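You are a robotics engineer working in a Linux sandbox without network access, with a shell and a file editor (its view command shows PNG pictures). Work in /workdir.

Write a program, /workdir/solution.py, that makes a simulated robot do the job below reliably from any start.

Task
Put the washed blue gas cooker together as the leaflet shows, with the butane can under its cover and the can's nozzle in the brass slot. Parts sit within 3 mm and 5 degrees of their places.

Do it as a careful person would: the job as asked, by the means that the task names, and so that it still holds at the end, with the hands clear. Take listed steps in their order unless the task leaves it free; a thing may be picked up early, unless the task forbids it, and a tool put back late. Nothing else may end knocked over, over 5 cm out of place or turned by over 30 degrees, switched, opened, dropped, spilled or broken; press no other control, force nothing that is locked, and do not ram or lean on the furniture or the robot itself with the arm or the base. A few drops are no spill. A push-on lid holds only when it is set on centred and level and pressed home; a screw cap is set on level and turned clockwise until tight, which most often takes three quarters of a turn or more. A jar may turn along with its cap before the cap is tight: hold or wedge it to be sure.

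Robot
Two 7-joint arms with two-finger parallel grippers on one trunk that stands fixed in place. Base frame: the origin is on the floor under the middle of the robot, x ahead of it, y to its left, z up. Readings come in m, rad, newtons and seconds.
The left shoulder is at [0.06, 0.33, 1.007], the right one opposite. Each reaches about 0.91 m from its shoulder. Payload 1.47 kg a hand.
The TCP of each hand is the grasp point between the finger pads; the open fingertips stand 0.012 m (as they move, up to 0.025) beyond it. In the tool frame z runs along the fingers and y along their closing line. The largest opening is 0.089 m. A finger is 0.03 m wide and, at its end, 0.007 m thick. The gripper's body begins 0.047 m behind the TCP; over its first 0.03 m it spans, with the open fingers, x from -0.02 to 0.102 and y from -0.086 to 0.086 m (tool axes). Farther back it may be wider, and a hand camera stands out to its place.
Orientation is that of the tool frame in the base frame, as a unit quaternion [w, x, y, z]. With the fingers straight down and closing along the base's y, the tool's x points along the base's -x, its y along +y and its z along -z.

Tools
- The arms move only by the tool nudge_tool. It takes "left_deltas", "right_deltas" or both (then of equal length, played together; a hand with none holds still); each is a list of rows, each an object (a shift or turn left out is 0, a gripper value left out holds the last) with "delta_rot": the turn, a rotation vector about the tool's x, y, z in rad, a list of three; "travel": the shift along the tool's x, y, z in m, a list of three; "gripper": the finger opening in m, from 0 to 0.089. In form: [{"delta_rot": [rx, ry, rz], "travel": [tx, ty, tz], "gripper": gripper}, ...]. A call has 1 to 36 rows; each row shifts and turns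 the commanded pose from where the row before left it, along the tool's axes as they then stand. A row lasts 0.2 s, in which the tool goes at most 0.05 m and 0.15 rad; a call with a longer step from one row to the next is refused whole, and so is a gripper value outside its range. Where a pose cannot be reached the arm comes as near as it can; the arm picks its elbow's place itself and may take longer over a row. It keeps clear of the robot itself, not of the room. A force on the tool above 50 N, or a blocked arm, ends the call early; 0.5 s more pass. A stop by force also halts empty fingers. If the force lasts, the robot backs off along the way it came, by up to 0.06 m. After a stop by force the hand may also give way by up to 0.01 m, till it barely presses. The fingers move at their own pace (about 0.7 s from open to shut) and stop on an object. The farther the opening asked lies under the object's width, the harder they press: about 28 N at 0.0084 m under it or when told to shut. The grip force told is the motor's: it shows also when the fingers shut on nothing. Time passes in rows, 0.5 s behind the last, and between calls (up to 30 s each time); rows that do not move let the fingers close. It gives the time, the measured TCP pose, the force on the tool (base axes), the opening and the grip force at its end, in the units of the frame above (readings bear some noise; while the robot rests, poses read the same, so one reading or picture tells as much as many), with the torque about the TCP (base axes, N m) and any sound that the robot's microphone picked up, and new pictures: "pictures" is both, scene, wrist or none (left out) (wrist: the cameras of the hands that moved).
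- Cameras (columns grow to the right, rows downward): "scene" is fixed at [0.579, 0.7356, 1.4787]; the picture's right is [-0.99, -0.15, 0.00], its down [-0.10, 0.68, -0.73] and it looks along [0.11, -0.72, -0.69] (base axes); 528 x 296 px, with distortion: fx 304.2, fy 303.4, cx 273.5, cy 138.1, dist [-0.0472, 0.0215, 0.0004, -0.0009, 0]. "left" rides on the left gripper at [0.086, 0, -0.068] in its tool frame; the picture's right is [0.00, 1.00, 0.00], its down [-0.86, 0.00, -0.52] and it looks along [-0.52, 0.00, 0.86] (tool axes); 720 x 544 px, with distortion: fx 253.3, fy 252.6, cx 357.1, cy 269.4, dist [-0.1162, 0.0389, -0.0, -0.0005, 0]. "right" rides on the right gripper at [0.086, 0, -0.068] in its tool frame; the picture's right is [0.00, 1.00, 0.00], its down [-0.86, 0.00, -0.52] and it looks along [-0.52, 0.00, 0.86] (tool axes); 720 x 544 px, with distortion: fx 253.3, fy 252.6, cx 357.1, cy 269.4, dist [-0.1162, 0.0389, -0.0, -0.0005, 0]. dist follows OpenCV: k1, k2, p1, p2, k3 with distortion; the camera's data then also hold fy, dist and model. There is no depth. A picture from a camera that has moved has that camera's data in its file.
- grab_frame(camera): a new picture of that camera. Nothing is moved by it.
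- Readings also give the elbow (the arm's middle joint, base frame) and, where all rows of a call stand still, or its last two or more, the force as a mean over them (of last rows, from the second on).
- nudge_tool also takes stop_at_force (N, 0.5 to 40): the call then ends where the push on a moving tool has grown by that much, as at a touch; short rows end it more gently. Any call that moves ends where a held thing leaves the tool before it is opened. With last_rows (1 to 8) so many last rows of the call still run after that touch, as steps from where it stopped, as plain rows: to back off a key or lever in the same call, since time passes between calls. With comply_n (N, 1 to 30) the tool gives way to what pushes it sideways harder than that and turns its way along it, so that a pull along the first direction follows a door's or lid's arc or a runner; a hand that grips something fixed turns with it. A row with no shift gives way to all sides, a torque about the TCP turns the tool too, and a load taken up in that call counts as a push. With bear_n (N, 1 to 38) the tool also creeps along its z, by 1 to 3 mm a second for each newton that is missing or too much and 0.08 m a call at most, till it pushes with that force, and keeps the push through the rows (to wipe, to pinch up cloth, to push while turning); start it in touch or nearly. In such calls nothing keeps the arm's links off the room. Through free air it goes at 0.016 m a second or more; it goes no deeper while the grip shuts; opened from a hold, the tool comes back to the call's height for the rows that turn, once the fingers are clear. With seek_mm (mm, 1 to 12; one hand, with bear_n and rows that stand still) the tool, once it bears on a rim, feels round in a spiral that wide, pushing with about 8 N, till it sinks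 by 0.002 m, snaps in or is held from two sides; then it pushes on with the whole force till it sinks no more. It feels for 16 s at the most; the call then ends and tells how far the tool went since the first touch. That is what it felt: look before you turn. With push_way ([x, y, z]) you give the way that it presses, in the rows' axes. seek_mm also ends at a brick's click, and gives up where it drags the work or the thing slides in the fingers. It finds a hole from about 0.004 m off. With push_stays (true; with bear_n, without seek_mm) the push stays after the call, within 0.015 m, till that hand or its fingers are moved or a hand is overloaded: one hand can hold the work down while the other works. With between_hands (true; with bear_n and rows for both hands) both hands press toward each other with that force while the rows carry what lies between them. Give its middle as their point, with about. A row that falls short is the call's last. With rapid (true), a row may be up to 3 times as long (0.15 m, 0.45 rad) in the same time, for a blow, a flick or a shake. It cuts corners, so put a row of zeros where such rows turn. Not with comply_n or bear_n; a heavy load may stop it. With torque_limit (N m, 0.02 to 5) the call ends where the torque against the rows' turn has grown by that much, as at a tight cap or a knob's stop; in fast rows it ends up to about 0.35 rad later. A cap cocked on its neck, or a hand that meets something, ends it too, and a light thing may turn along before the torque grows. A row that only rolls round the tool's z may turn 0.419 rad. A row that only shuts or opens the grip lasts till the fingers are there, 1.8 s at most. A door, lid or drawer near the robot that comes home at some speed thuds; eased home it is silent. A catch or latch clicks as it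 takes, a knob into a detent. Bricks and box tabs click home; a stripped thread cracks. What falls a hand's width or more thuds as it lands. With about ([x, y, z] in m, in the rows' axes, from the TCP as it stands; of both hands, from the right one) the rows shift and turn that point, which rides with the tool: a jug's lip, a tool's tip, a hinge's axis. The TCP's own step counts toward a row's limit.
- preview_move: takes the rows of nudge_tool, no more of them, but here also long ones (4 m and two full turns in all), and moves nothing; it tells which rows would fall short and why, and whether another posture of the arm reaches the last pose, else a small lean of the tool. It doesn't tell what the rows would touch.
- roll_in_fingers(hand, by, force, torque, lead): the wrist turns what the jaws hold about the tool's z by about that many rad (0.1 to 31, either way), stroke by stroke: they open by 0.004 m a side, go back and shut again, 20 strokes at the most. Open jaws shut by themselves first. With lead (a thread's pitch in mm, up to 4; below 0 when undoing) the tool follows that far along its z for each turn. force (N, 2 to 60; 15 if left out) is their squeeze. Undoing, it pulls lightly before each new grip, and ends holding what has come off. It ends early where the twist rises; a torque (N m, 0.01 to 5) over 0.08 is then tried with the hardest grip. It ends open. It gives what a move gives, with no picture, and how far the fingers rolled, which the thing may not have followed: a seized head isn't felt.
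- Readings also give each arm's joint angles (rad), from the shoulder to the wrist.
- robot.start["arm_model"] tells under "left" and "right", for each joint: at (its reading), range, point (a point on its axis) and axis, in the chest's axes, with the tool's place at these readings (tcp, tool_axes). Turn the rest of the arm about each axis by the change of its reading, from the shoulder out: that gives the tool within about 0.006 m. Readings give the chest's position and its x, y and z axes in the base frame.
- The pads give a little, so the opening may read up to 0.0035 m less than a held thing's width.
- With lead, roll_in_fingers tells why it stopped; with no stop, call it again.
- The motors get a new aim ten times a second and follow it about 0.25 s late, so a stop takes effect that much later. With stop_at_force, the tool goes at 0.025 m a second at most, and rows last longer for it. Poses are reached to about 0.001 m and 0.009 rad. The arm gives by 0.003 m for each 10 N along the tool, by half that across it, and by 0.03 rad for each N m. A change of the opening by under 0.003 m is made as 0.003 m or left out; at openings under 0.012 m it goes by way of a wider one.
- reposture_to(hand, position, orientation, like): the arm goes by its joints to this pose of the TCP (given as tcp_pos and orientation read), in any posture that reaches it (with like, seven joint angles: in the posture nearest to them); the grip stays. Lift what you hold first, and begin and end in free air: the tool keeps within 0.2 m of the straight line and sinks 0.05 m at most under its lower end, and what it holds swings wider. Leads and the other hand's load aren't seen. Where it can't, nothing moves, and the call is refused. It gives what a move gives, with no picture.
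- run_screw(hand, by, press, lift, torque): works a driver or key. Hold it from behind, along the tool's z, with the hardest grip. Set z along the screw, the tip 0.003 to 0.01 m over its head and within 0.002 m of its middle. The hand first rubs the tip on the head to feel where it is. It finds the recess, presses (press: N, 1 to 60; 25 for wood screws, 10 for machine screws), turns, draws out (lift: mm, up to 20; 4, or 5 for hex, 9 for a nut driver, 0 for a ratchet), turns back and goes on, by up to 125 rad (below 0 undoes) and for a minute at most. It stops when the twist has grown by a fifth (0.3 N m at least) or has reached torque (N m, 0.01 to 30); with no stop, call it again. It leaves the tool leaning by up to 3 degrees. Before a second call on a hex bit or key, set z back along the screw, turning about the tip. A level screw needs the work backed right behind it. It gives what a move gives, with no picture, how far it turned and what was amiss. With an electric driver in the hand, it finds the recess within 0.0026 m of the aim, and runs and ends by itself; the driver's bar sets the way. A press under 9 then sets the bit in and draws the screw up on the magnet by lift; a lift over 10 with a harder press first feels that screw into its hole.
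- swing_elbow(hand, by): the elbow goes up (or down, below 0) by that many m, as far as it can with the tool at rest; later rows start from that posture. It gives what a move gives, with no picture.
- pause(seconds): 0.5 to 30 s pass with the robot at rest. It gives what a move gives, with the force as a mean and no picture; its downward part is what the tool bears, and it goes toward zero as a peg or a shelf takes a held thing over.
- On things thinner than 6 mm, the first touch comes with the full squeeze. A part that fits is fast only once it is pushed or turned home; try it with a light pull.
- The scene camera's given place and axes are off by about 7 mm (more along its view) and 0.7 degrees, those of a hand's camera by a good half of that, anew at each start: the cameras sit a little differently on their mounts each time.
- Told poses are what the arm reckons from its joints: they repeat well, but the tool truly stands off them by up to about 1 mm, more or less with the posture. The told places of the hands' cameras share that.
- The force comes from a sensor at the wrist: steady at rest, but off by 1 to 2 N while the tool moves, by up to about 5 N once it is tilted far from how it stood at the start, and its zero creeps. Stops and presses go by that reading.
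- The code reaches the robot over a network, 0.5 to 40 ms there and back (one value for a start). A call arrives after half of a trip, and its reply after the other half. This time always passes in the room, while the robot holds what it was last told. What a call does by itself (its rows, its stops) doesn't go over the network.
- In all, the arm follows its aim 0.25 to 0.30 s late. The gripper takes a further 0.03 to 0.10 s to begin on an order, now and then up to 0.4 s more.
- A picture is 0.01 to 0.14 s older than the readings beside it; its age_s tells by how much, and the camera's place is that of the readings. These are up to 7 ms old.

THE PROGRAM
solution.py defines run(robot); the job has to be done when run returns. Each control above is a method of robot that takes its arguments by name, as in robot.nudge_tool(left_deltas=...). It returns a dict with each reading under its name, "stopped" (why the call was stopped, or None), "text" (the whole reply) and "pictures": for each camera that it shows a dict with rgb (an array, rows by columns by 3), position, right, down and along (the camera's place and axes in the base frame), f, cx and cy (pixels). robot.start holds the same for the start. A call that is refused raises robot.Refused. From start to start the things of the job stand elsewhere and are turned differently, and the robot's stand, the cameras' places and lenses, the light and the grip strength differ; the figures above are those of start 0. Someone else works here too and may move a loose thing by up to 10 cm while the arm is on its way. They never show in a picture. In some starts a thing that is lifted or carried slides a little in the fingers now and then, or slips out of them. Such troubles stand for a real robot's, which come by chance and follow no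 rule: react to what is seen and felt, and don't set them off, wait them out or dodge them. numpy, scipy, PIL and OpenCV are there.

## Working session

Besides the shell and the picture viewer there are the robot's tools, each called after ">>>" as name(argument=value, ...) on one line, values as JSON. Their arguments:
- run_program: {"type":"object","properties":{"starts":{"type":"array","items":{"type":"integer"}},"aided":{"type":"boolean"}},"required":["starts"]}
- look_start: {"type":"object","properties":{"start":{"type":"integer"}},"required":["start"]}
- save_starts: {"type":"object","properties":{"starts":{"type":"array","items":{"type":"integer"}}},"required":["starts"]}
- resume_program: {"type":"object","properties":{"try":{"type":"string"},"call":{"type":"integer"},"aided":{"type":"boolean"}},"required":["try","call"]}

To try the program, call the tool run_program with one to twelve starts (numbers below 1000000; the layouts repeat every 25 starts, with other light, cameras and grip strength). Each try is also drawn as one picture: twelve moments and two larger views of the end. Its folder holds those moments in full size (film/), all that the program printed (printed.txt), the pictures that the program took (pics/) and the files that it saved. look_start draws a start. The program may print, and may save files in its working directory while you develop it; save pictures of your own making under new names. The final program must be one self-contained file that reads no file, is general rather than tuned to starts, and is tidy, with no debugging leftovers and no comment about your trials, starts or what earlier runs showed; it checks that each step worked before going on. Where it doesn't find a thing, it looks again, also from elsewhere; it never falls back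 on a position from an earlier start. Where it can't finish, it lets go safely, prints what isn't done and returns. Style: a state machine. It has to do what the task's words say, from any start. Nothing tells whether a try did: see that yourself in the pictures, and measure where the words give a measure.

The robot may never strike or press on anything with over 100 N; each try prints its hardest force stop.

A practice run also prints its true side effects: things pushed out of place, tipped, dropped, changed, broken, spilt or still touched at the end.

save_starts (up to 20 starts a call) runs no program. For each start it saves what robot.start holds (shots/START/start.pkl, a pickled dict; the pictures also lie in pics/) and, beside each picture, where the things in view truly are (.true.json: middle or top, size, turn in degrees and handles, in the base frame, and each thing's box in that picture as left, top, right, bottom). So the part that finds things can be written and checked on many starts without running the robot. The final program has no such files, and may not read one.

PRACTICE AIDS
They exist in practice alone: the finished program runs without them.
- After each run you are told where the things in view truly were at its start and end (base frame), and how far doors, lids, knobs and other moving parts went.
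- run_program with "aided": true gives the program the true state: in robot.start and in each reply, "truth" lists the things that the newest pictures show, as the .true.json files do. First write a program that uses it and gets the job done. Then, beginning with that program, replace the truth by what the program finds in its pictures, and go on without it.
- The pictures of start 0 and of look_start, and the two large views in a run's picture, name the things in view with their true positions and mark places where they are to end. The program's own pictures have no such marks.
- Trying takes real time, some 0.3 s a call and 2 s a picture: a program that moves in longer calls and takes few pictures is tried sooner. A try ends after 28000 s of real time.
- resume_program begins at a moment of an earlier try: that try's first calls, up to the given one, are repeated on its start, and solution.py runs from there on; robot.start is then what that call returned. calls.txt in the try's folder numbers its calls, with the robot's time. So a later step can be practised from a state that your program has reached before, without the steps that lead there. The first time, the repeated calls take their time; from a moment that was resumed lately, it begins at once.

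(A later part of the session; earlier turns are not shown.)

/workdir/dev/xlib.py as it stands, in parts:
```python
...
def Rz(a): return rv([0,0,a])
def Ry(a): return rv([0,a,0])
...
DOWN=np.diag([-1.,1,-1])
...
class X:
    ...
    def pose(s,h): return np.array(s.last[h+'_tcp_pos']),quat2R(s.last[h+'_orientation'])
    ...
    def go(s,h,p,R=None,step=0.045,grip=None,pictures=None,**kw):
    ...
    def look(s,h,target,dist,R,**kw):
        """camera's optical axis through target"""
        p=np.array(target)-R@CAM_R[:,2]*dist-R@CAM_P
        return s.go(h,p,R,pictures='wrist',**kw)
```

>>> run_program(starts=[21], aided=true)

```text
start 21: the program ran to its end; ended at 9 s after 5 calls; force stops 0; side effects: none; picture: runs/004_start21/film.png
truly, at the start (base frame, m): blue cooker body middle [0.55, -0.059, 0.793], turned -90.0 degrees; round drip pan middle [0.636, 0.176, 0.76], turned -90.0 degrees; black pan support middle [0.627, -0.294, 0.78], turned -90.0 degrees; silver burner cup middle [0.38, 0.052, 0.761], turned -115.0 degrees; brass flame ring middle [0.493, 0.393, 0.756], turned -87.0 degrees; black burner cap middle [0.507, 0.262, 0.759], turned -33.0 degrees; green butane can middle [0.413, -0.26, 0.82], turned -10.0 degrees; blue can cover middle [0.482, -0.422, 0.794], turned -7.0 degrees; yellow prep board middle [0.559, -0.059, 0.746], turned -90.0 degrees
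truly, at the end (base frame, m): blue cooker body middle [0.55, -0.059, 0.793], turned -90.0 degrees; round drip pan middle [0.636, 0.176, 0.76], turned -90.0 degrees; black pan support middle [0.627, -0.294, 0.78], turned -90.0 degrees; silver burner cup middle [0.38, 0.052, 0.761], turned -115.0 degrees; brass flame ring middle [0.493, 0.393, 0.756], turned -87.0 degrees; black burner cap middle [0.507, 0.262, 0.759], turned -33.0 degrees; green butane can middle [0.413, -0.26, 0.82], turned -10.0 degrees; blue can cover middle [0.482, -0.422, 0.794], turned -7.0 degrees; yellow prep board middle [0.559, -0.059, 0.746], turned -90.0 degrees; gas cooker leaflet middle [0.851, -0.152, 0.873], turned -86.0 degrees
.262, 0.759], 'size': [0.056, 0.056, 0.014], 'yaw': -33.0, 'tilt': 0, 'foot_top_z': [0.752, 0.766]}, {'name': 'green butane can', 'centre': [0.413, -0.26, 0.82], 'size': [0.056, 0.056, 0.137], 'yaw': -10.0, 'tilt': 0, 'foot_top_z': [0.752, 0.889]}, {'name': 'blue can cover', 'centre': [0.482, -0.422, 0.794], 'size': [0.076, 0.164, 0.084], 'yaw': -7.0, 'tilt': 0, 'foot_top_z': [0.752, 0.836]}, {'name': 'yellow prep board', 'centre': [0.559, -0.059, 0.746], 'size': [0.88, 0.32, 0.012], 'yaw': -90.0, 'tilt': 0, 'foot_top_z': [0.74, 0.752]}]
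['Refused', 'start']
go right [ 0.35 -0.4   1.05] err [ 0.1 -0.6 -0.1] 0.43 F [-0.1, 0.1, -0.1] open 0.0887 None q [1.002, -1.033, -0.745, 2.302, -0.625, 1.695, -2.676]
go left [0.55 0.   1.08] err [ 0.  -0.1  0.9] 0.33 F [-0.7, -0.6, 0.0] open 0.0887 None q [0.895, 0.133, -0.239, 1.676, -0.243, 1.028, -2.389]
dict_keys(['stopped', 'text', 't', 'left_tcp_pos', 'left_orientation', 'left_force', 'left_ft_torque', 'left_opening', 'left_gripper_force', 'left_joint angles', 'left_elbow', 'right_tcp_pos', 'right_orientation', 'right_force', 'right_ft_torque', 'right_opening', 'right_gripper_force', 'right_joint angles', 'right_elbow', "left joints allow a turn about the tool's z of", 'chest position', 'chest axes', 'truth', 'pictures'])
t: 3.9
left_tcp_pos: [0.55, -0.0001, 1.0809]
left_orientation: [0.198, 0.002, 0.98, -0.002]
left_force: [-0.7, -0.6, 0.0]
left_ft_torque: [0.11, -0.07, 0.03]
left_opening: 0.0887
left_gripper_force: 0.0
left_joint angles: [0.895, 0.133, -0.239, 1.676, -0.243, 1.028, -2.389]
left_elbow: [0.126, 0.2681, 1.2909]
right_tcp_pos: [0.3501, -0.4006, 1.0504]
right_orientation: [0.0, -0.001, 1.0, 0.001]
right_force: [0.0, 0.0, -0.1]
right_ft_torque: [0.01, 0.0, 0.0]
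right_opening: 0.0887
right_gripper_force: 0.1
right_joint angles: [1.004, -1.03, -0.745, 2.299, -0.625, 1.698, -2.676]
right_elbow: [-0.034, -0.544, 1.191]
left joints allow a turn about the tool's z of: [0.698, -5.411]
chest position: [-0.0001, 0.0, 1.0071]
chest axes: [[1.0, 0.0, 0.0], [0.0, 1.0, 0.0], [0.0, 0.0, 1.0]]
go left [ 0.68 -0.05  1.05] err [ 0.3  0.9 -0.8] 0.35 F [-0.2, -0.2, 0.0] open 0.0887 None q [0.724, 0.705, -0.204, 0.935, -0.099, 1.178, -2.527]
go left [ 0.55 -0.05  0.98] err [-0.1 -0.9  0.3] 0.34 F [0.4, 0.0, 0.1] open 0.0887 None q [0.766, 0.532, -0.15, 1.283, 0.075, 1.33, -2.519]
go left [ 0.55 -0.05  0.98] err [-0.3 -0.4 -1.1] 5.43 F [0.7, 0.1, 0.3] open 0.0887 None q [0.604, 0.974, -0.063, 0.517, 0.225, 1.908, -2.532]
```

```bash
cd /workdir; ls -R runs/004_start21; cat runs/004_start21/calls.txt
```

```text
runs/004_start21:
calls.txt
film
film.png
pics
printed.txt
solution.py

runs/004_start21/film:
00_0s.png
01_0s.png
02_0s.png
03_4s.png
04_4s.png
05_4s.png
06_4s.png
07_4s.png
08_4s.png
09_9s.png
10_9s.png
11_9s.png

runs/004_start21/pics:
000_left.json
000_left.png
000_right.json
000_right.png
000_scene.json
000_scene.png
002_left.json
002_left.png
002_scene.json
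002_scene.png
003_left.json
003_left.png
004_left.json
004_left.png
005_left.json
005_left.png
1 1.6 s nudge_tool
2 3.9 s nudge_tool
3 5.4 s nudge_tool
4 6.8 s nudge_tool
5 8.7 s nudge_tool
```

View /workdir/runs/004_start21/film.png

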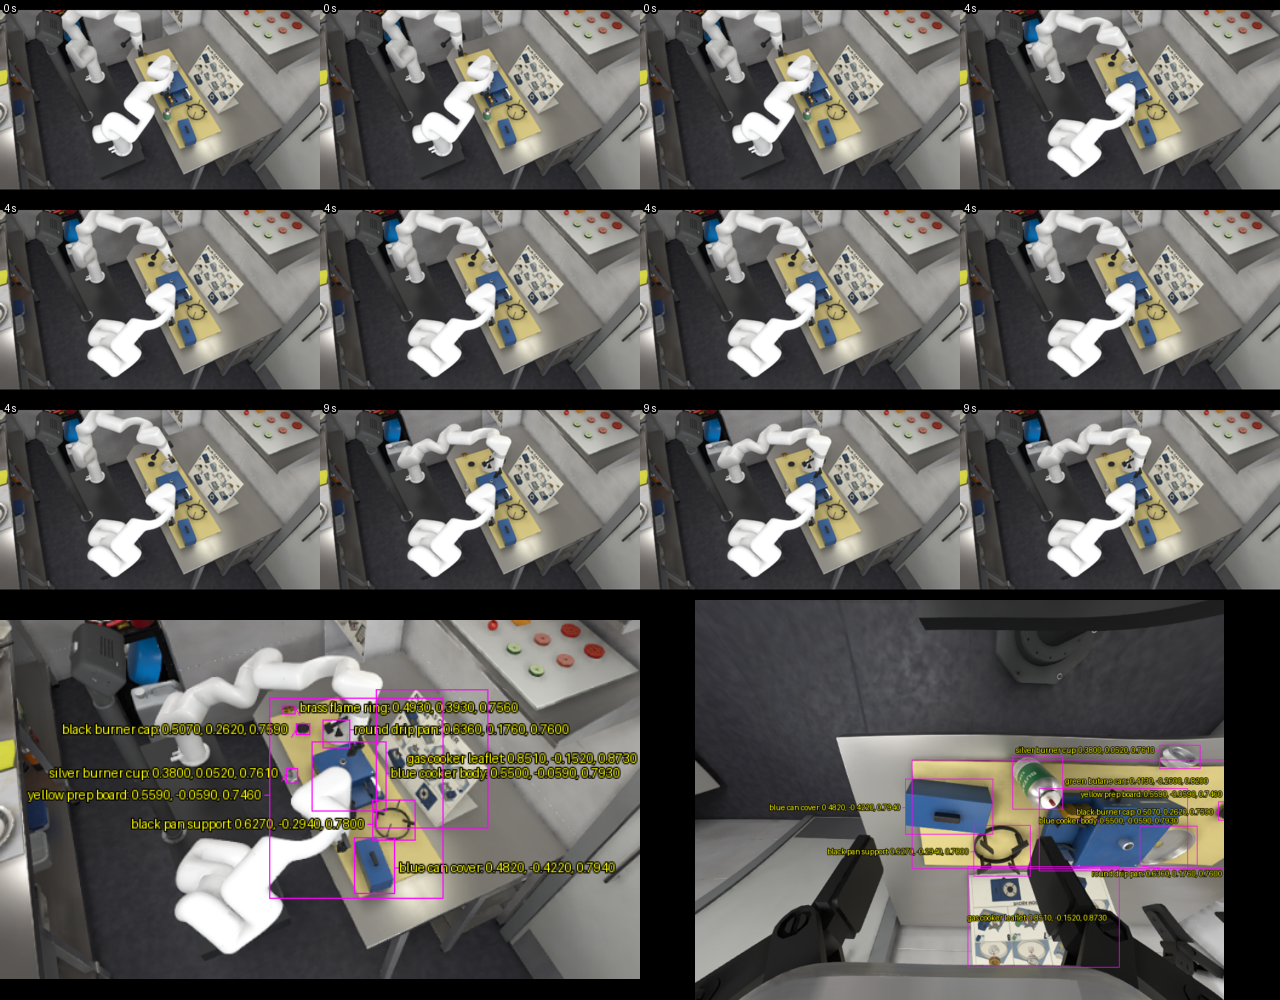

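```bash
cd /workdir; cat > dev/mont.py <<'EOF'
import sys
from PIL import Image
# usage: mont.py out cols scale [crop=l,t,r,b] [rot] files...
a=sys.argv[1:]
out,cols,sc=a[0],int(a[1]),float(a[2]); a=a[3:]
crop=None;rot=False
if a[0].startswith('crop='): crop=[int(v) for v in a[0][5:].split(',')]; a=a[1:]
if a[0]=='rot': rot=True; a=a[1:]
ims=[]
for f in a:
    im=Image.open(f).convert('RGB')
    if crop: im=im.crop(crop)
    if rot: im=im.rotate(180)
    ims.append(im.resize((int(im.width*sc),int(im.height*sc)),Image.LANCZOS))
w=max(i.width for i in ims);h=max(i.height for i in ims)
W=Image.new('RGB',(w*cols,h*((len(ims)+cols-1)//cols)))
for k,i in enumerate(ims): W.paste(i,(w*(k%cols),h*(k//cols)))
W.save(out)
EOF
python3 dev/mont.py v/a.png 2 1 rot runs/004_start21/pics/00[2-5]_left.png
```

```text
(no output)
```

View /workdir/v/a.png

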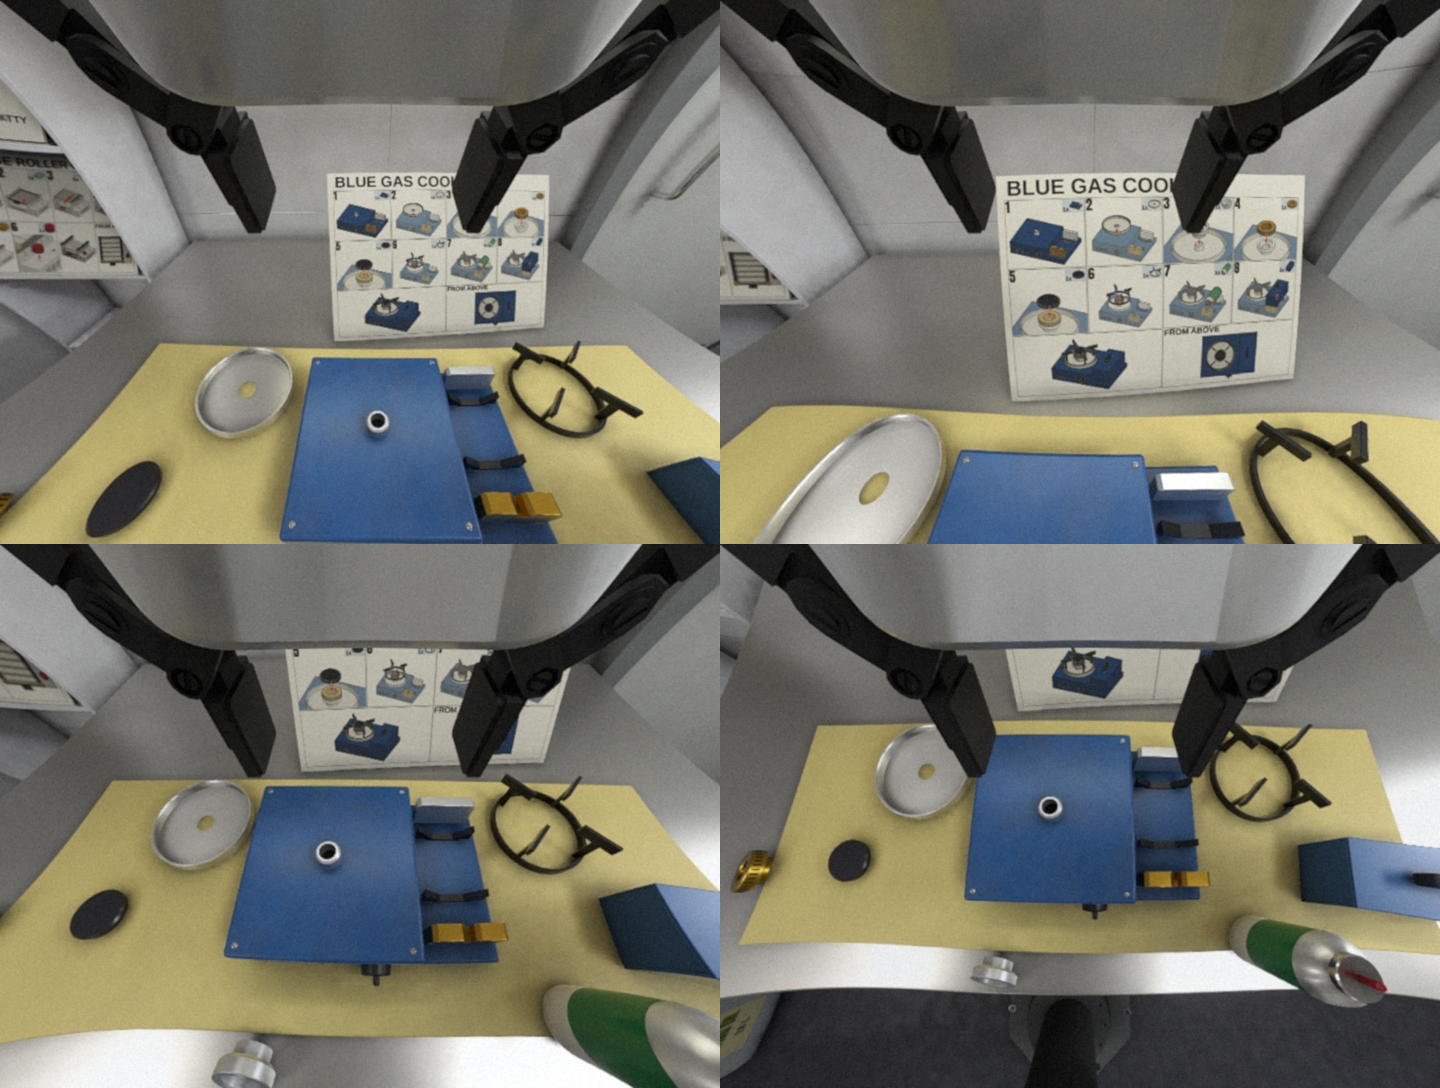

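```bash
cd /workdir; cat > dev/e1.py <<'EOF'
def run(robot):
    x=X(robot)
    x.go('left',[0.40,0.35,1.05],DOWN)
    R=Ry(-0.35)@DOWN
    x.go('right',[0.6,-0.15,1.08],R,pictures='wrist')
    print(x.truth.get('gas cooker leaflet'))
    for y in (-0.07,-0.15,-0.23):
        x.go('right',[0.80,y,1.02],Ry(-0.5)@DOWN,pictures='wrist')
    for y in (-0.23,-0.15,-0.07):
        x.go('right',[0.785,y,0.96],Ry(-0.6)@DOWN,pictures='wrist')
    x.go('right',[0.6,-0.15,1.08],R)
EOF
cat dev/xlib.py dev/e1.py > solution.py
```

```text
(no output)
```

>>> run_program(starts=[21], aided=true)

```text
start 21: the program ran to its end; ended at 16 s after 9 calls; force stops 0; side effects: none; picture: runs/005_start21/film.png
truly, at the start (base frame, m): blue cooker body middle [0.55, -0.059, 0.793], turned -90.0 degrees; round drip pan middle [0.636, 0.176, 0.76], turned -90.0 degrees; black pan support middle [0.627, -0.294, 0.78], turned -90.0 degrees; silver burner cup middle [0.38, 0.052, 0.761], turned -115.0 degrees; brass flame ring middle [0.493, 0.393, 0.756], turned -87.0 degrees; black burner cap middle [0.507, 0.262, 0.759], turned -33.0 degrees; green butane can middle [0.413, -0.26, 0.82], turned -10.0 degrees; blue can cover middle [0.482, -0.422, 0.794], turned -7.0 degrees; yellow prep board middle [0.559, -0.059, 0.746], turned -90.0 degrees
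truly, at the end (base frame, m): blue cooker body middle [0.55, -0.059, 0.793], turned -90.0 degrees; round drip pan middle [0.636, 0.176, 0.76], turned -90.0 degrees; black pan support middle [0.627, -0.294, 0.78], turned -90.0 degrees; silver burner cup middle [0.38, 0.052, 0.761], turned -115.0 degrees; brass flame ring middle [0.493, 0.393, 0.756], turned -87.0 degrees; black burner cap middle [0.507, 0.262, 0.759], turned -33.0 degrees; green butane can middle [0.413, -0.26, 0.82], turned -10.0 degrees; blue can cover middle [0.482, -0.422, 0.794], turned -7.0 degrees; yellow prep board middle [0.559, -0.059, 0.746], turned -90.0 degrees; gas cooker leaflet middle [0.851, -0.152, 0.873], turned -86.0 degrees
go left [0.4  0.35 1.05] err [0.  0.3 0.2] 0.28 F [0.3, -0.5, 0.3] open 0.0887 None q [0.719, -0.593, -0.592, 2.236, -0.319, 1.428, -2.883]
go right [ 0.6  -0.15  1.08] err [ 0.4 -1.1  0.6] 0.02 F [0.2, 0.0, 0.0] open 0.0887 None q [1.553, 0.136, -1.26, 1.773, 0.028, 0.99, -2.836]
{'name': 'gas cooker leaflet', 'centre': [0.851, -0.152, 0.873], 'size': [0.42, 0.193, 0.265], 'yaw': -86.0, 'tilt': 0, 'foot_top_z': [0.74, 1.005]}
go right [ 0.8  -0.07  1.02] err [-0.5  0.9  0.5] 0.17 F [0.2, 0.0, 0.0] open 0.0887 None q [0.688, 0.969, -0.763, 0.777, 0.508, 1.065, -2.93]
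go right [ 0.8  -0.15  1.02] err [-0.1  1.6 -0.8] 0.35 F [0.3, 0.1, 0.1] open 0.0887 None q [0.646, 0.799, -0.67, 1.056, 0.422, 0.93, -3.056]
go right [ 0.8  -0.23  1.02] err [ 0.5 -0.7 -0.7] 0.31 F [0.5, -0.4, -0.4] open 0.0887 None q [0.342, 0.632, -0.29, 1.223, 0.138, 0.81, -3.065]
go right [ 0.785 -0.23   0.96 ] err [ 0.7 -1.8  1. ] 0.24 F [0.2, 0.2, 0.1] open 0.0887 None q [0.248, 0.55, -0.124, 1.557, -0.065, 0.443, -2.925]
go right [ 0.785 -0.15   0.96 ] err [ 0.5  0.8 -0.6] 0.24 F [0.5, 0.0, -0.2] open 0.0887 None q [0.387, 0.614, -0.155, 1.454, -0.145, 0.503, -2.752]
go right [ 0.785 -0.07   0.96 ] err [-0.3  0.6  0.1] 0.14 F [0.5, 0.0, -0.2] open 0.0887 None q [0.501, 0.719, -0.169, 1.272, -0.195, 0.609, -2.606]
go right [ 0.6  -0.15  1.08] err [-0.8  0.3 -1.1] 0.26 F [0.2, 0.0, 0.0] open 0.0887 None q [0.511, 0.045, -0.152, 1.778, -0.133, 0.991, -2.728]
```

```bash
cd /workdir; python3 dev/mont.py v/a.png 2 1.15 crop=0,0,720,440 rot runs/005_start21/pics/00[3-8]_right.png
```

```text
(no output)
```

View /workdir/v/a.png

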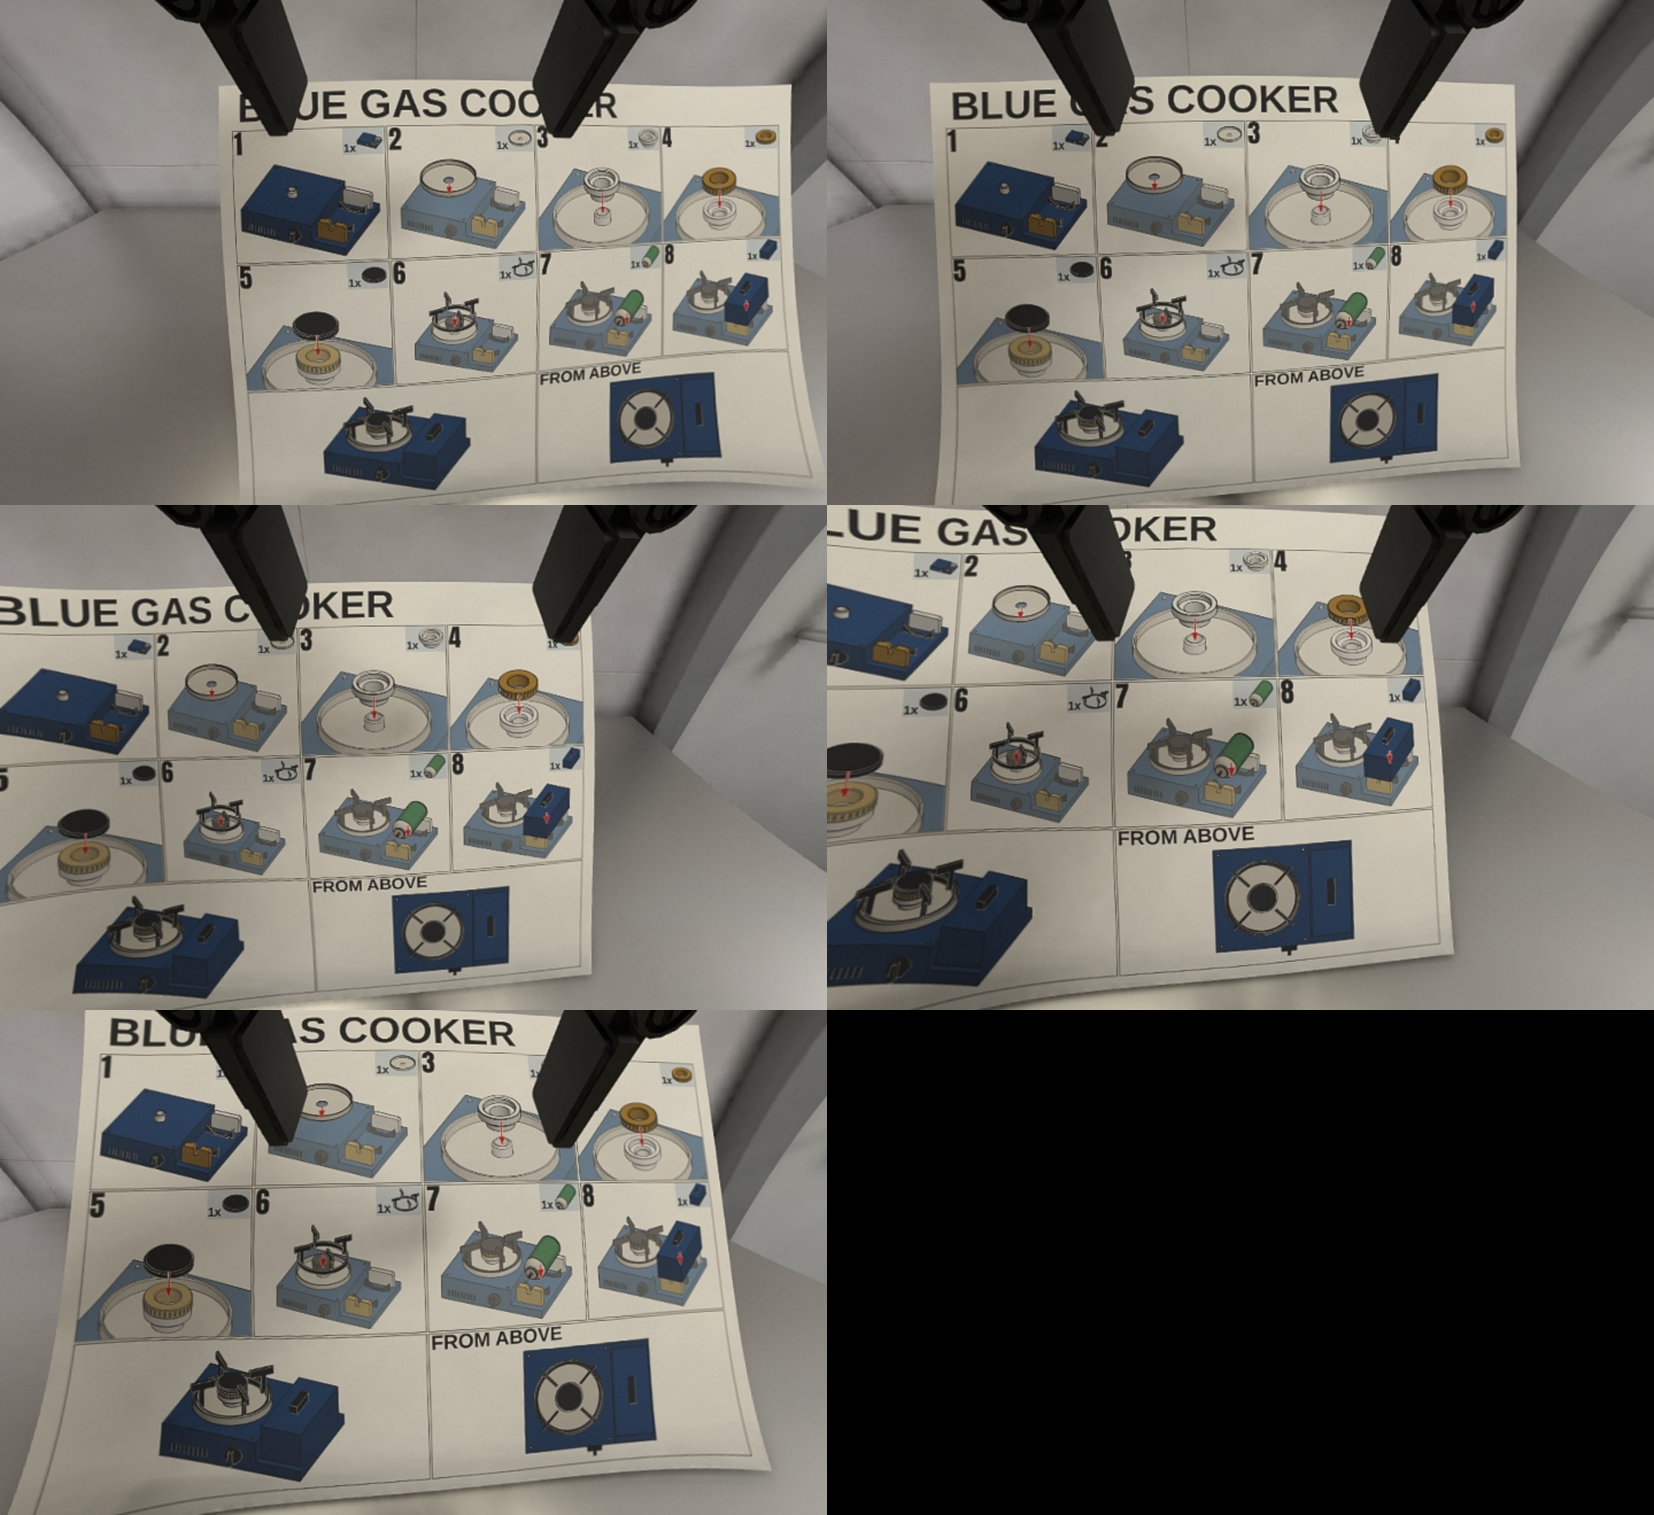

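```bash
cd /workdir; python3 dev/mont.py v/a.png 1 3.6 crop=170,30,630,330 rot runs/005_start21/pics/006_right.png
```

```text
(no output)
```

View /workdir/v/a.png

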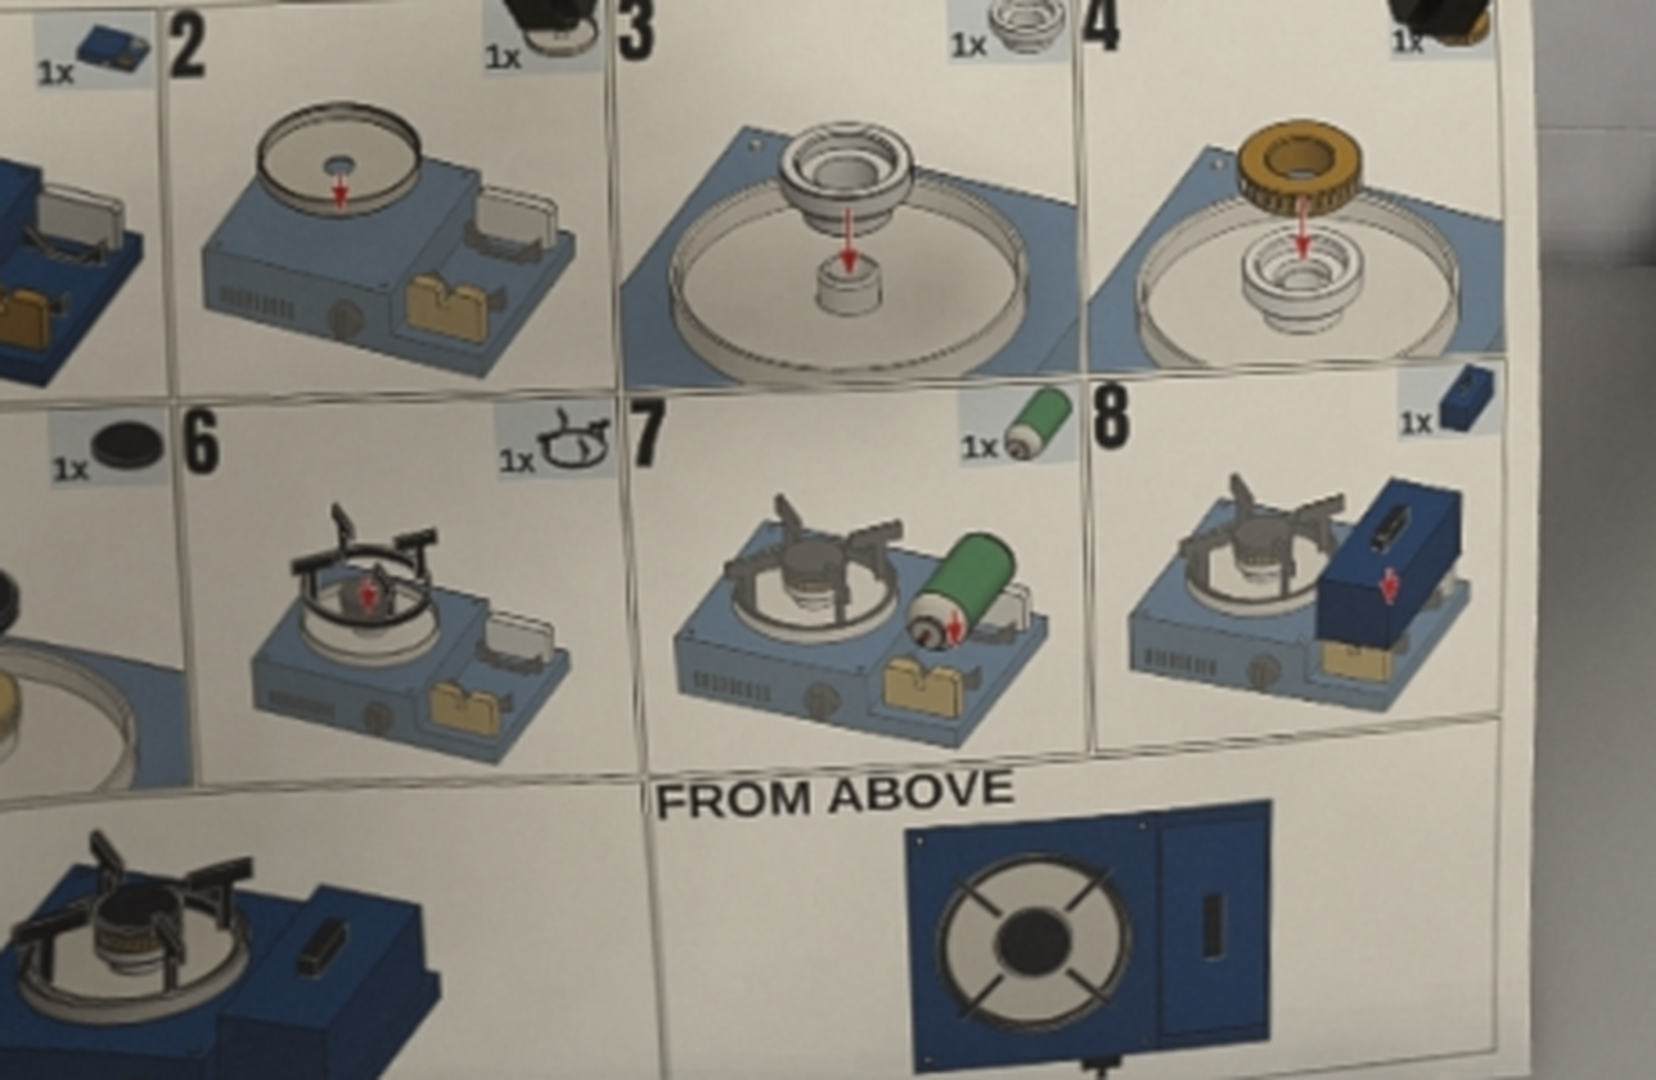

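```bash
cd /workdir; cat > dev/e1.py <<'EOF'
def run(robot):
    x=X(robot)
    T=x.truth
    c=lambda n: np.array(T[n]['centre'])
    x.go('left',[0.40,0.40,1.05],DOWN)
    # body bay, right arm
    bay=np.array([0.555,-0.147,0.80])
    for yaw,tilt,d in [(0,0.3,0.2),(0,0,0.17),(0.8,0,0.17),(1.57,0,0.17),(2.4,-0.2,0.17),(1.57,0.4,0.2),(0,0.45,0.25),(-0.8,0,0.2),(-1.57,0,0.22)]:
        x.look('right',bay,d,Rz(yaw)@Ry(tilt)@DOWN)
    x.go('right',[0.5,-0.25,1.0],DOWN)
    for yaw,tilt,d in [(0,0.3,0.22),(0,-0.2,0.17),(0.8,-0.2,0.17),(1.57,-0.3,0.17),(1.57,0.45,0.2)]:
        x.look('right',c('black pan support')+[0,0,0.01],d,Rz(yaw)@Ry(tilt)@DOWN)
    x.go('right',[0.45,-0.3,1.02],DOWN)
    for yaw,tilt,d in [(0,0.45,0.22),(0,-0.2,0.2),(-0.8,-0.2,0.2),(0.8,-0.2,0.2),(1.57,-0.3,0.2)]:
        x.look('right',c('blue can cover')+[0,0,0.03],d,Rz(yaw)@Ry(tilt)@DOWN)
    x.go('right',[0.4,-0.3,1.05],DOWN)
    for yaw,tilt,d in [(0,0.45,0.17),(0,0,0.17),(0,-0.5,0.17)]:
        x.look('right',c('green butane can')+[0,0,0.06],d,Rz(yaw)@Ry(tilt)@DOWN)
    x.go('right',[0.30,-0.26,0.9],Ry(-0.3)@DOWN,pictures='wrist')
    x.go('right',[0.30,-0.26,0.83],Ry(-0.7)@DOWN,pictures='wrist')
    x.go('right',[0.30,-0.4,1.05],DOWN)
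    for n in ['brass flame ring','black burner cap','round drip pan','silver burner cup']:
        for yaw,tilt,d in [(0,0.45,0.14),(0,-0.3,0.14),(-1.57,-0.3,0.14)]:
            x.look('left',c(n)+[0,0,0.02],d+(0.05 if 'pan' in n else 0),Rz(yaw)@Ry(tilt)@DOWN)
        p,R=x.pose('left'); x.go('left',[p[0],p[1],0.95],DOWN)
    for yaw,tilt,d in [(0,0.45,0.14),(0,-0.4,0.14),(-1.57,-0.4,0.14)]:
        x.look('left',[0.56,-0.02,0.85],d,Rz(yaw)@Ry(tilt)@DOWN)
EOF
cat dev/xlib.py dev/e1.py > solution.py
```

```text
(no output)
```

>>> run_program(starts=[21], aided=true)

```text
start 21: the program ran to its end; ended at 85 s after 48 calls; force stops 0; side effects: none; picture: runs/006_start21/film.png
truly, at the start (base frame, m): blue cooker body middle [0.55, -0.059, 0.793], turned -90.0 degrees; round drip pan middle [0.636, 0.176, 0.76], turned -90.0 degrees; black pan support middle [0.627, -0.294, 0.78], turned -90.0 degrees; silver burner cup middle [0.38, 0.052, 0.761], turned -115.0 degrees; brass flame ring middle [0.493, 0.393, 0.756], turned -87.0 degrees; black burner cap middle [0.507, 0.262, 0.759], turned -33.0 degrees; green butane can middle [0.413, -0.26, 0.82], turned -10.0 degrees; blue can cover middle [0.482, -0.422, 0.794], turned -7.0 degrees; yellow prep board middle [0.559, -0.059, 0.746], turned -90.0 degrees
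truly, at the end (base frame, m): blue cooker body middle [0.5, -0.088, 0.793], turned -89.0 degrees; round drip pan middle [0.636, 0.175, 0.76], turned -90.0 degrees; black pan support middle [0.627, -0.295, 0.78], turned -90.0 degrees; silver burner cup middle [0.38, 0.052, 0.761], turned -115.0 degrees; brass flame ring middle [0.493, 0.393, 0.756], turned -87.0 degrees; black burner cap middle [0.506, 0.261, 0.759], turned -33.0 degrees; green butane can middle [0.412, -0.26, 0.82], turned -10.0 degrees; blue can cover middle [0.482, -0.422, 0.794], turned -7.0 degrees; yellow prep board middle [0.559, -0.059, 0.746], turned -90.0 degrees; gas cooker leaflet middle [0.851, -0.152, 0.873], turned -86.0 degrees
9 -0.6  0.1] 57.57 F [-0.6, -0.3, -0.2] open 0.0887 None q [1.361, -1.346, -1.518, 2.426, -1.408, 1.134, -3.061]
go left [0.4911 0.3949 0.95  ] err [ 0.4 -0.5  0.3] 0.28 F [0.1, 0.4, 0.0] open 0.0887 None q [1.555, -1.028, -1.279, 2.108, -0.963, 1.518, -2.552]
go left [0.5406 0.261  0.8197] err [-0.2 -0.6 -0.5] 0.12 F [1.9, 0.4, 0.5] open 0.0887 None q [2.384, -1.136, -1.834, 1.587, -0.836, 1.67, -2.449]
go left [0.5035 0.261  0.8324] err [-0.3  0.3  0.4] 0.26 F [-0.8, -0.5, 0.4] open 0.0887 None q [1.756, -0.963, -1.552, 2.443, -1.435, 0.972, -2.032]
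go left [0.506  0.2635 0.8324] err [-1.2 -1.4  0. ] 39.94 F [-0.2, 0.1, 0.0] open 0.0887 None q [1.724, -1.566, -1.461, 2.37, -1.513, 1.346, -3.058]
go left [0.5048 0.2621 0.95  ] err [-0.4  0.2  0.4] 0.34 F [0.1, -0.1, 0.1] open 0.0887 None q [1.965, -1.196, -1.251, 2.042, -1.093, 1.672, -2.194]
go left [0.6658 0.175  0.8705] err [-15.7   8.5   7.2] 2.83 F [1.1, 0.3, 0.7] open 0.0887 None q [3.056, -1.319, -1.772, 0.548, -1.073, 2.039, -2.628]
go left [0.5961 0.175  0.8665] err [0.5 0.  0.7] 0.26 F [-0.2, -0.5, 0.3] open 0.0887 None q [2.236, -1.25, -1.522, 2.012, -1.532, 1.351, -1.997]
go left [0.636  0.2149 0.8665] err [-17.8 -17.3  -0.1] 40.19 F [-0.2, -0.4, -0.2] open 0.0887 None q [2.175, -1.569, -1.391, 1.909, -1.534, 1.435, -3.061]
go left [0.6182 0.1976 0.95  ] err [-0.2  0.3 -0.8] 0.4 F [0.5, 0.4, -0.4] open 0.0887 None q [2.447, -1.271, -1.368, 1.522, -1.269, 1.778, -2.246]
go left [0.4146 0.052  0.8217] err [ 3.9 -2.4  7.6] 0.98 F [7.8, -2.4, 12.3] open 0.088 None q [2.606, -1.482, -1.504, 1.819, -1.037, 1.716, -1.806]
go left [0.3775 0.052  0.8344] err [-4.2  2.6 -6.9] 1.21 F [-0.1, -0.4, 0.4] open 0.0887 None q [2.416, -1.292, -1.435, 2.475, -1.58, 1.501, -1.379]
go left [0.38   0.0545 0.8344] err [-0.1  0.4 -0.9] 7.17 F [0.3, 0.0, 0.2] open 0.0887 None q [2.206, -1.593, -1.442, 2.461, -1.51, 1.375, -3.058]
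go left [0.3799 0.0549 0.95  ] err [ 0.4 -0.1 -0.2] 0.11 F [0.4, 0.2, -0.2] open 0.0887 None q [2.426, -1.176, -1.213, 2.143, -1.047, 1.635, -1.625]
go left [ 0.5946 -0.02    0.8907] err [-18.8   6.6   4.2] 2.26 F [1.2, 0.0, 0.3] open 0.0887 None q [0.529, 1.161, -0.119, 0.429, 0.302, 1.92, -2.63]
go left [ 0.5522 -0.02    0.9028] err [0.7 0.4 1. ] 0.49 F [-0.7, -0.4, -0.4] open 0.0887 None q [0.96, 0.333, -0.311, 1.934, -0.258, 0.588, -2.258]
go left [ 0.56   -0.0122  0.9028] err [-2.  -2.9 -0.3] 21.11 F [0.3, -0.4, 0.0] open 0.0887 None q [-0.557, 1.532, 1.778, 1.826, -1.51, 1.365, -3.061]
```

```bash
cd /workdir; head -32 runs/006_start21/printed.txt | cut -c1-200; python3 dev/mont.py v/a.png 3 0.9 crop=60,60,660,460 rot runs/006_start21/pics/00[2-9]_right.png runs/006_start21/pics/010_right.png; ls runs/006_start21/pics/*.png | xargs -n1 basename | tr '\n' ' '
```

```text
go left [0.4  0.4  1.05] err [0.  0.1 0.5] 0.2 F [0.2, -0.4, 0.3] open 0.0887 None q [0.74, -0.637, -0.703, 2.211, -0.396, 1.456, -2.953]
go right [ 0.5685 -0.147   0.9036] err [ 0.4 -0.1 -0.9] 0.13 F [-0.2, -0.2, -0.4] open 0.0887 None q [0.764, 0.614, -0.625, 1.459, 0.396, 1.487, -3.06]
go right [ 0.5529 -0.147   0.8774] err [0.  0.3 1.1] 0.16 F [0.3, -0.2, 0.1] open 0.0887 None q [0.984, 0.356, -0.686, 1.941, 0.276, 0.941, -2.979]
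go right [ 0.5535 -0.1485  0.8774] err [-1.   1.  -0.6] 0.24 F [0.1, 0.2, 0.0] open 0.0887 None q [-0.728, 0.742, 1.304, 1.902, -0.791, 1.148, -3.061]
go right [ 0.555  -0.1491  0.8774] err [-2.8  1.4  0.1] 28.62 F [0.3, -0.2, 0.0] open 0.0887 None q [-0.677, 1.676, 1.943, 1.845, -1.574, 1.951, -3.063]
go right [ 0.5679 -0.1588  0.8754] err [-15.1   9.9   2.4] 76.89 F [0.2, 0.1, 0.0] open 0.0887 None q [-0.677, 1.672, 1.941, 1.843, -1.574, 1.953, -3.067]
go right [ 0.555  -0.1232  0.9018] err [ -2.2 -25.7 -24. ] 36.56 F [0.3, 0.1, -0.1] open 0.0887 None q [-0.677, 1.672, 1.941, 1.843, -1.574, 1.953, -3.067]
go right [ 0.5791 -0.147   0.9502] err [-0.6 -0.1  0.1] 0.44 F [0.2, -0.1, 0.1] open 0.0887 None q [-0.271, 1.384, 1.873, 0.956, -1.222, 2.239, -2.239]
go right [ 0.5427 -0.1343  0.903 ] err [0.  0.4 0. ] 0.36 F [-0.1, 0.1, 0.0] open 0.0887 None q [-0.679, 1.529, 1.901, 1.831, -1.442, 1.873, -1.162]
go right [ 0.555  -0.1189  0.9201] err [ 0.7  0.1 -0.5] 0.61 F [0.2, 0.1, 0.0] open 0.0887 None q [-0.606, 1.463, 1.888, 1.719, -1.403, 1.871, -0.41]
go right [ 0.5  -0.25  1.  ] err [-1.5  0.1  0. ] 0.5 F [0.1, -0.1, 0.1] open 0.0887 None q [-0.911, 1.545, 2.192, 1.934, -1.3, 2.131, -2.04]
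go right [ 0.6357 -0.295   0.913 ] err [ 0.  -1.5 -0.1] 0.31 F [0.0, 0.1, -0.1] open 0.0887 None q [-0.548, 1.47, 1.916, 1.079, -1.457, 2.178, -2.517]
go right [ 0.6095 -0.295   0.8654] err [0.4 0.6 0. ] 0.37 F [0.3, 0.0, -0.1] open 0.0887 None q [-1.038, 1.707, 1.885, 1.969, -1.745, 1.787, -2.281]
go right [ 0.6148 -0.3075  0.8654] err [-0.4  1.2  0.3] 5.75 F [0.2, 0.3, -0.1] open 0.0887 None q [-1.091, 1.703, 1.874, 1.902, -1.618, 1.698, -3.06]
go right [ 0.627  -0.3199  0.8633] err [-12.6  13.6   2.3] 50.27 F [0.2, 0.0, 0.0] open 0.0887 None q [-1.091, 1.703, 1.874, 1.902, -1.618, 1.698, -3.056]
go right [ 0.627  -0.2661  0.8904] err [-12.7 -40.5 -25.7] 61.62 F [0.2, 0.1, 0.2] open 0.0887 None q [-1.096, 1.684, 1.859, 1.902, -1.604, 1.679, -3.056]
go right [ 0.45 -0.3   1.02] err [ 0.9 -0.9  0.5] 0.36 F [0.4, -0.3, 0.1] open 0.0887 None q [-1.213, 1.393, 2.197, 2.066, -1.08, 2.012, -2.122]
go right [ 0.509  -0.422   0.9444] err [-1.4  1.  -0.7] 0.75 F [-0.1, 0.2, 0.1] open 0.0887 None q [-1.061, 1.386, 1.869, 1.504, -1.114, 2.265, -2.51]
go right [ 0.4442 -0.422   0.9214] err [0.5 0.2 0.2] 0.48 F [0.0, 0.2, -0.1] open 0.0887 None q [-1.679, 1.742, 2.075, 2.433, -1.442, 1.88, -2.426]
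go right [ 0.4557 -0.3949  0.9214] err [ 0.4 -0.1  0.1] 0.35 F [0.2, 0.0, -0.1] open 0.0887 None q [-1.543, 1.548, 2.037, 2.379, -1.415, 1.887, -1.501]
go right [ 0.4557 -0.4491  0.9214] err [-0.1  7.7 -0.4] 12.99 F [0.3, 0.0, 0.1] open 0.0887 None q [-1.602, 1.922, 2.14, 2.32, -1.468, 2.014, -3.068]
go right [ 0.482  -0.4693  0.9172] err [-25.7  28.5   3.8] 57.08 F [0.5, 0.5, -0.1] open 0.0887 None q [-1.489, 2.054, 2.239, 2.311, -1.545, 2.171, -3.06]
go right [ 0.4  -0.3   1.05] err [-0.1  0.4  0. ] 0.53 F [0.1, 0.4, -0.1] open 0.0887 None q [-1.29, 1.356, 2.311, 2.131, -0.937, 2.042, -2.063]
go right [ 0.4437 -0.26    0.9506] err [ 0.1  0.8 -0.3] 0.21 F [0.0, 0.6, 0.0] open 0.0887 None q [-0.988, 1.353, 1.883, 1.827, -0.874, 2.061, -2.091]
go right [ 0.4099 -0.26    0.9574] err [-0.5 -0.8  0.2] 0.11 F [0.0, 0.0, 0.1] open 0.0887 None q [-1.278, 1.445, 2.114, 2.321, -1.093, 1.864, -1.991]
go right [ 0.373  -0.26    0.9469] err [-0.1  0.   0.4] 0.17 F [0.1, 0.0, -0.2] open 0.0887 None q [-1.569, 1.674, 2.267, 2.85, -1.41, 1.714, -1.904]
go right [ 0.3  -0.26  0.9 ] err [-0.2 -0.6  0.1] 0.41 F [0.0, 0.2, -0.2] open 0.0887 None q [-1.662, 1.747, 2.258, 2.972, -1.216, 1.773, -1.876]
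go right [ 0.3  -0.26  0.83] err [ 0.6 -0.3 67.4] 22.05 F [0.5, 0.4, 0.0] open 0.0887 None q [-1.677, 1.761, 2.246, 2.988, -1.237, 1.768, -1.881]
go right [ 0.3  -0.4   1.05] err [  -0.8  112.3 -122.1] 14.36 F [0.4, 0.2, -0.1] open 0.0887 None q [-1.703, 1.744, 2.356, 2.883, -1.08, 1.831, -1.974]
go left [0.5276 0.393  0.8167] err [ 1.2 -0.6  0.6] 0.35 F [1.0, -0.1, 0.6] open 0.0887 None q [2.218, -0.888, -2.066, 1.674, -0.684, 1.538, -2.78]
go left [0.4905 0.393  0.8294] err [-0.5  0.  -0.6] 0.31 F [-0.6, -0.4, -0.2] open 0.0887 None q [1.379, -0.518, -1.635, 2.531, -1.049, 0.49, -2.56]
go left [0.493  0.3955 0.8294] err [-1.9 -0.6  0.1] 57.57 F [-0.6, -0.3, -0.2] open 0.0887 None q [1.361, -1.346, -1.518, 2.426, -1.408, 1.134, -3.061]
000_left.png 000_right.png 000_scene.png 002_right.png 003_right.png 004_right.png 006_right.png 007_right.png 008_right.png 009_right.png 011_right.png 012_right.png 015_right.png 016_right.png 017_right.png 018_right.png 020_right.png 022_right.png 023_right.png 025_right.png 026_right.png 027_right.png 030_right.png 031_right.png 032_right.png 034_right.png 035_right.png 037_left.png 038_left.png 040_left.png 042_left.png 043_left.png 045_left.png 047_left.png 049_left.png 050_left.png 053_left.png 054_left.png 055_left.png 058_left.png 060_left.png 061_left.png Traceback (most recent call last):
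  File "/workdir/dev/mont.py", line 11, in <module>
    im=Image.open(f).convert('RGB')
       ~~~~~~~~~~^^^
    fp = builtins.open(filename, "rb")
FileNotFoundError: [Errno 2] No such file or directory: 'runs/006_start21/pics/010_right.png'
```

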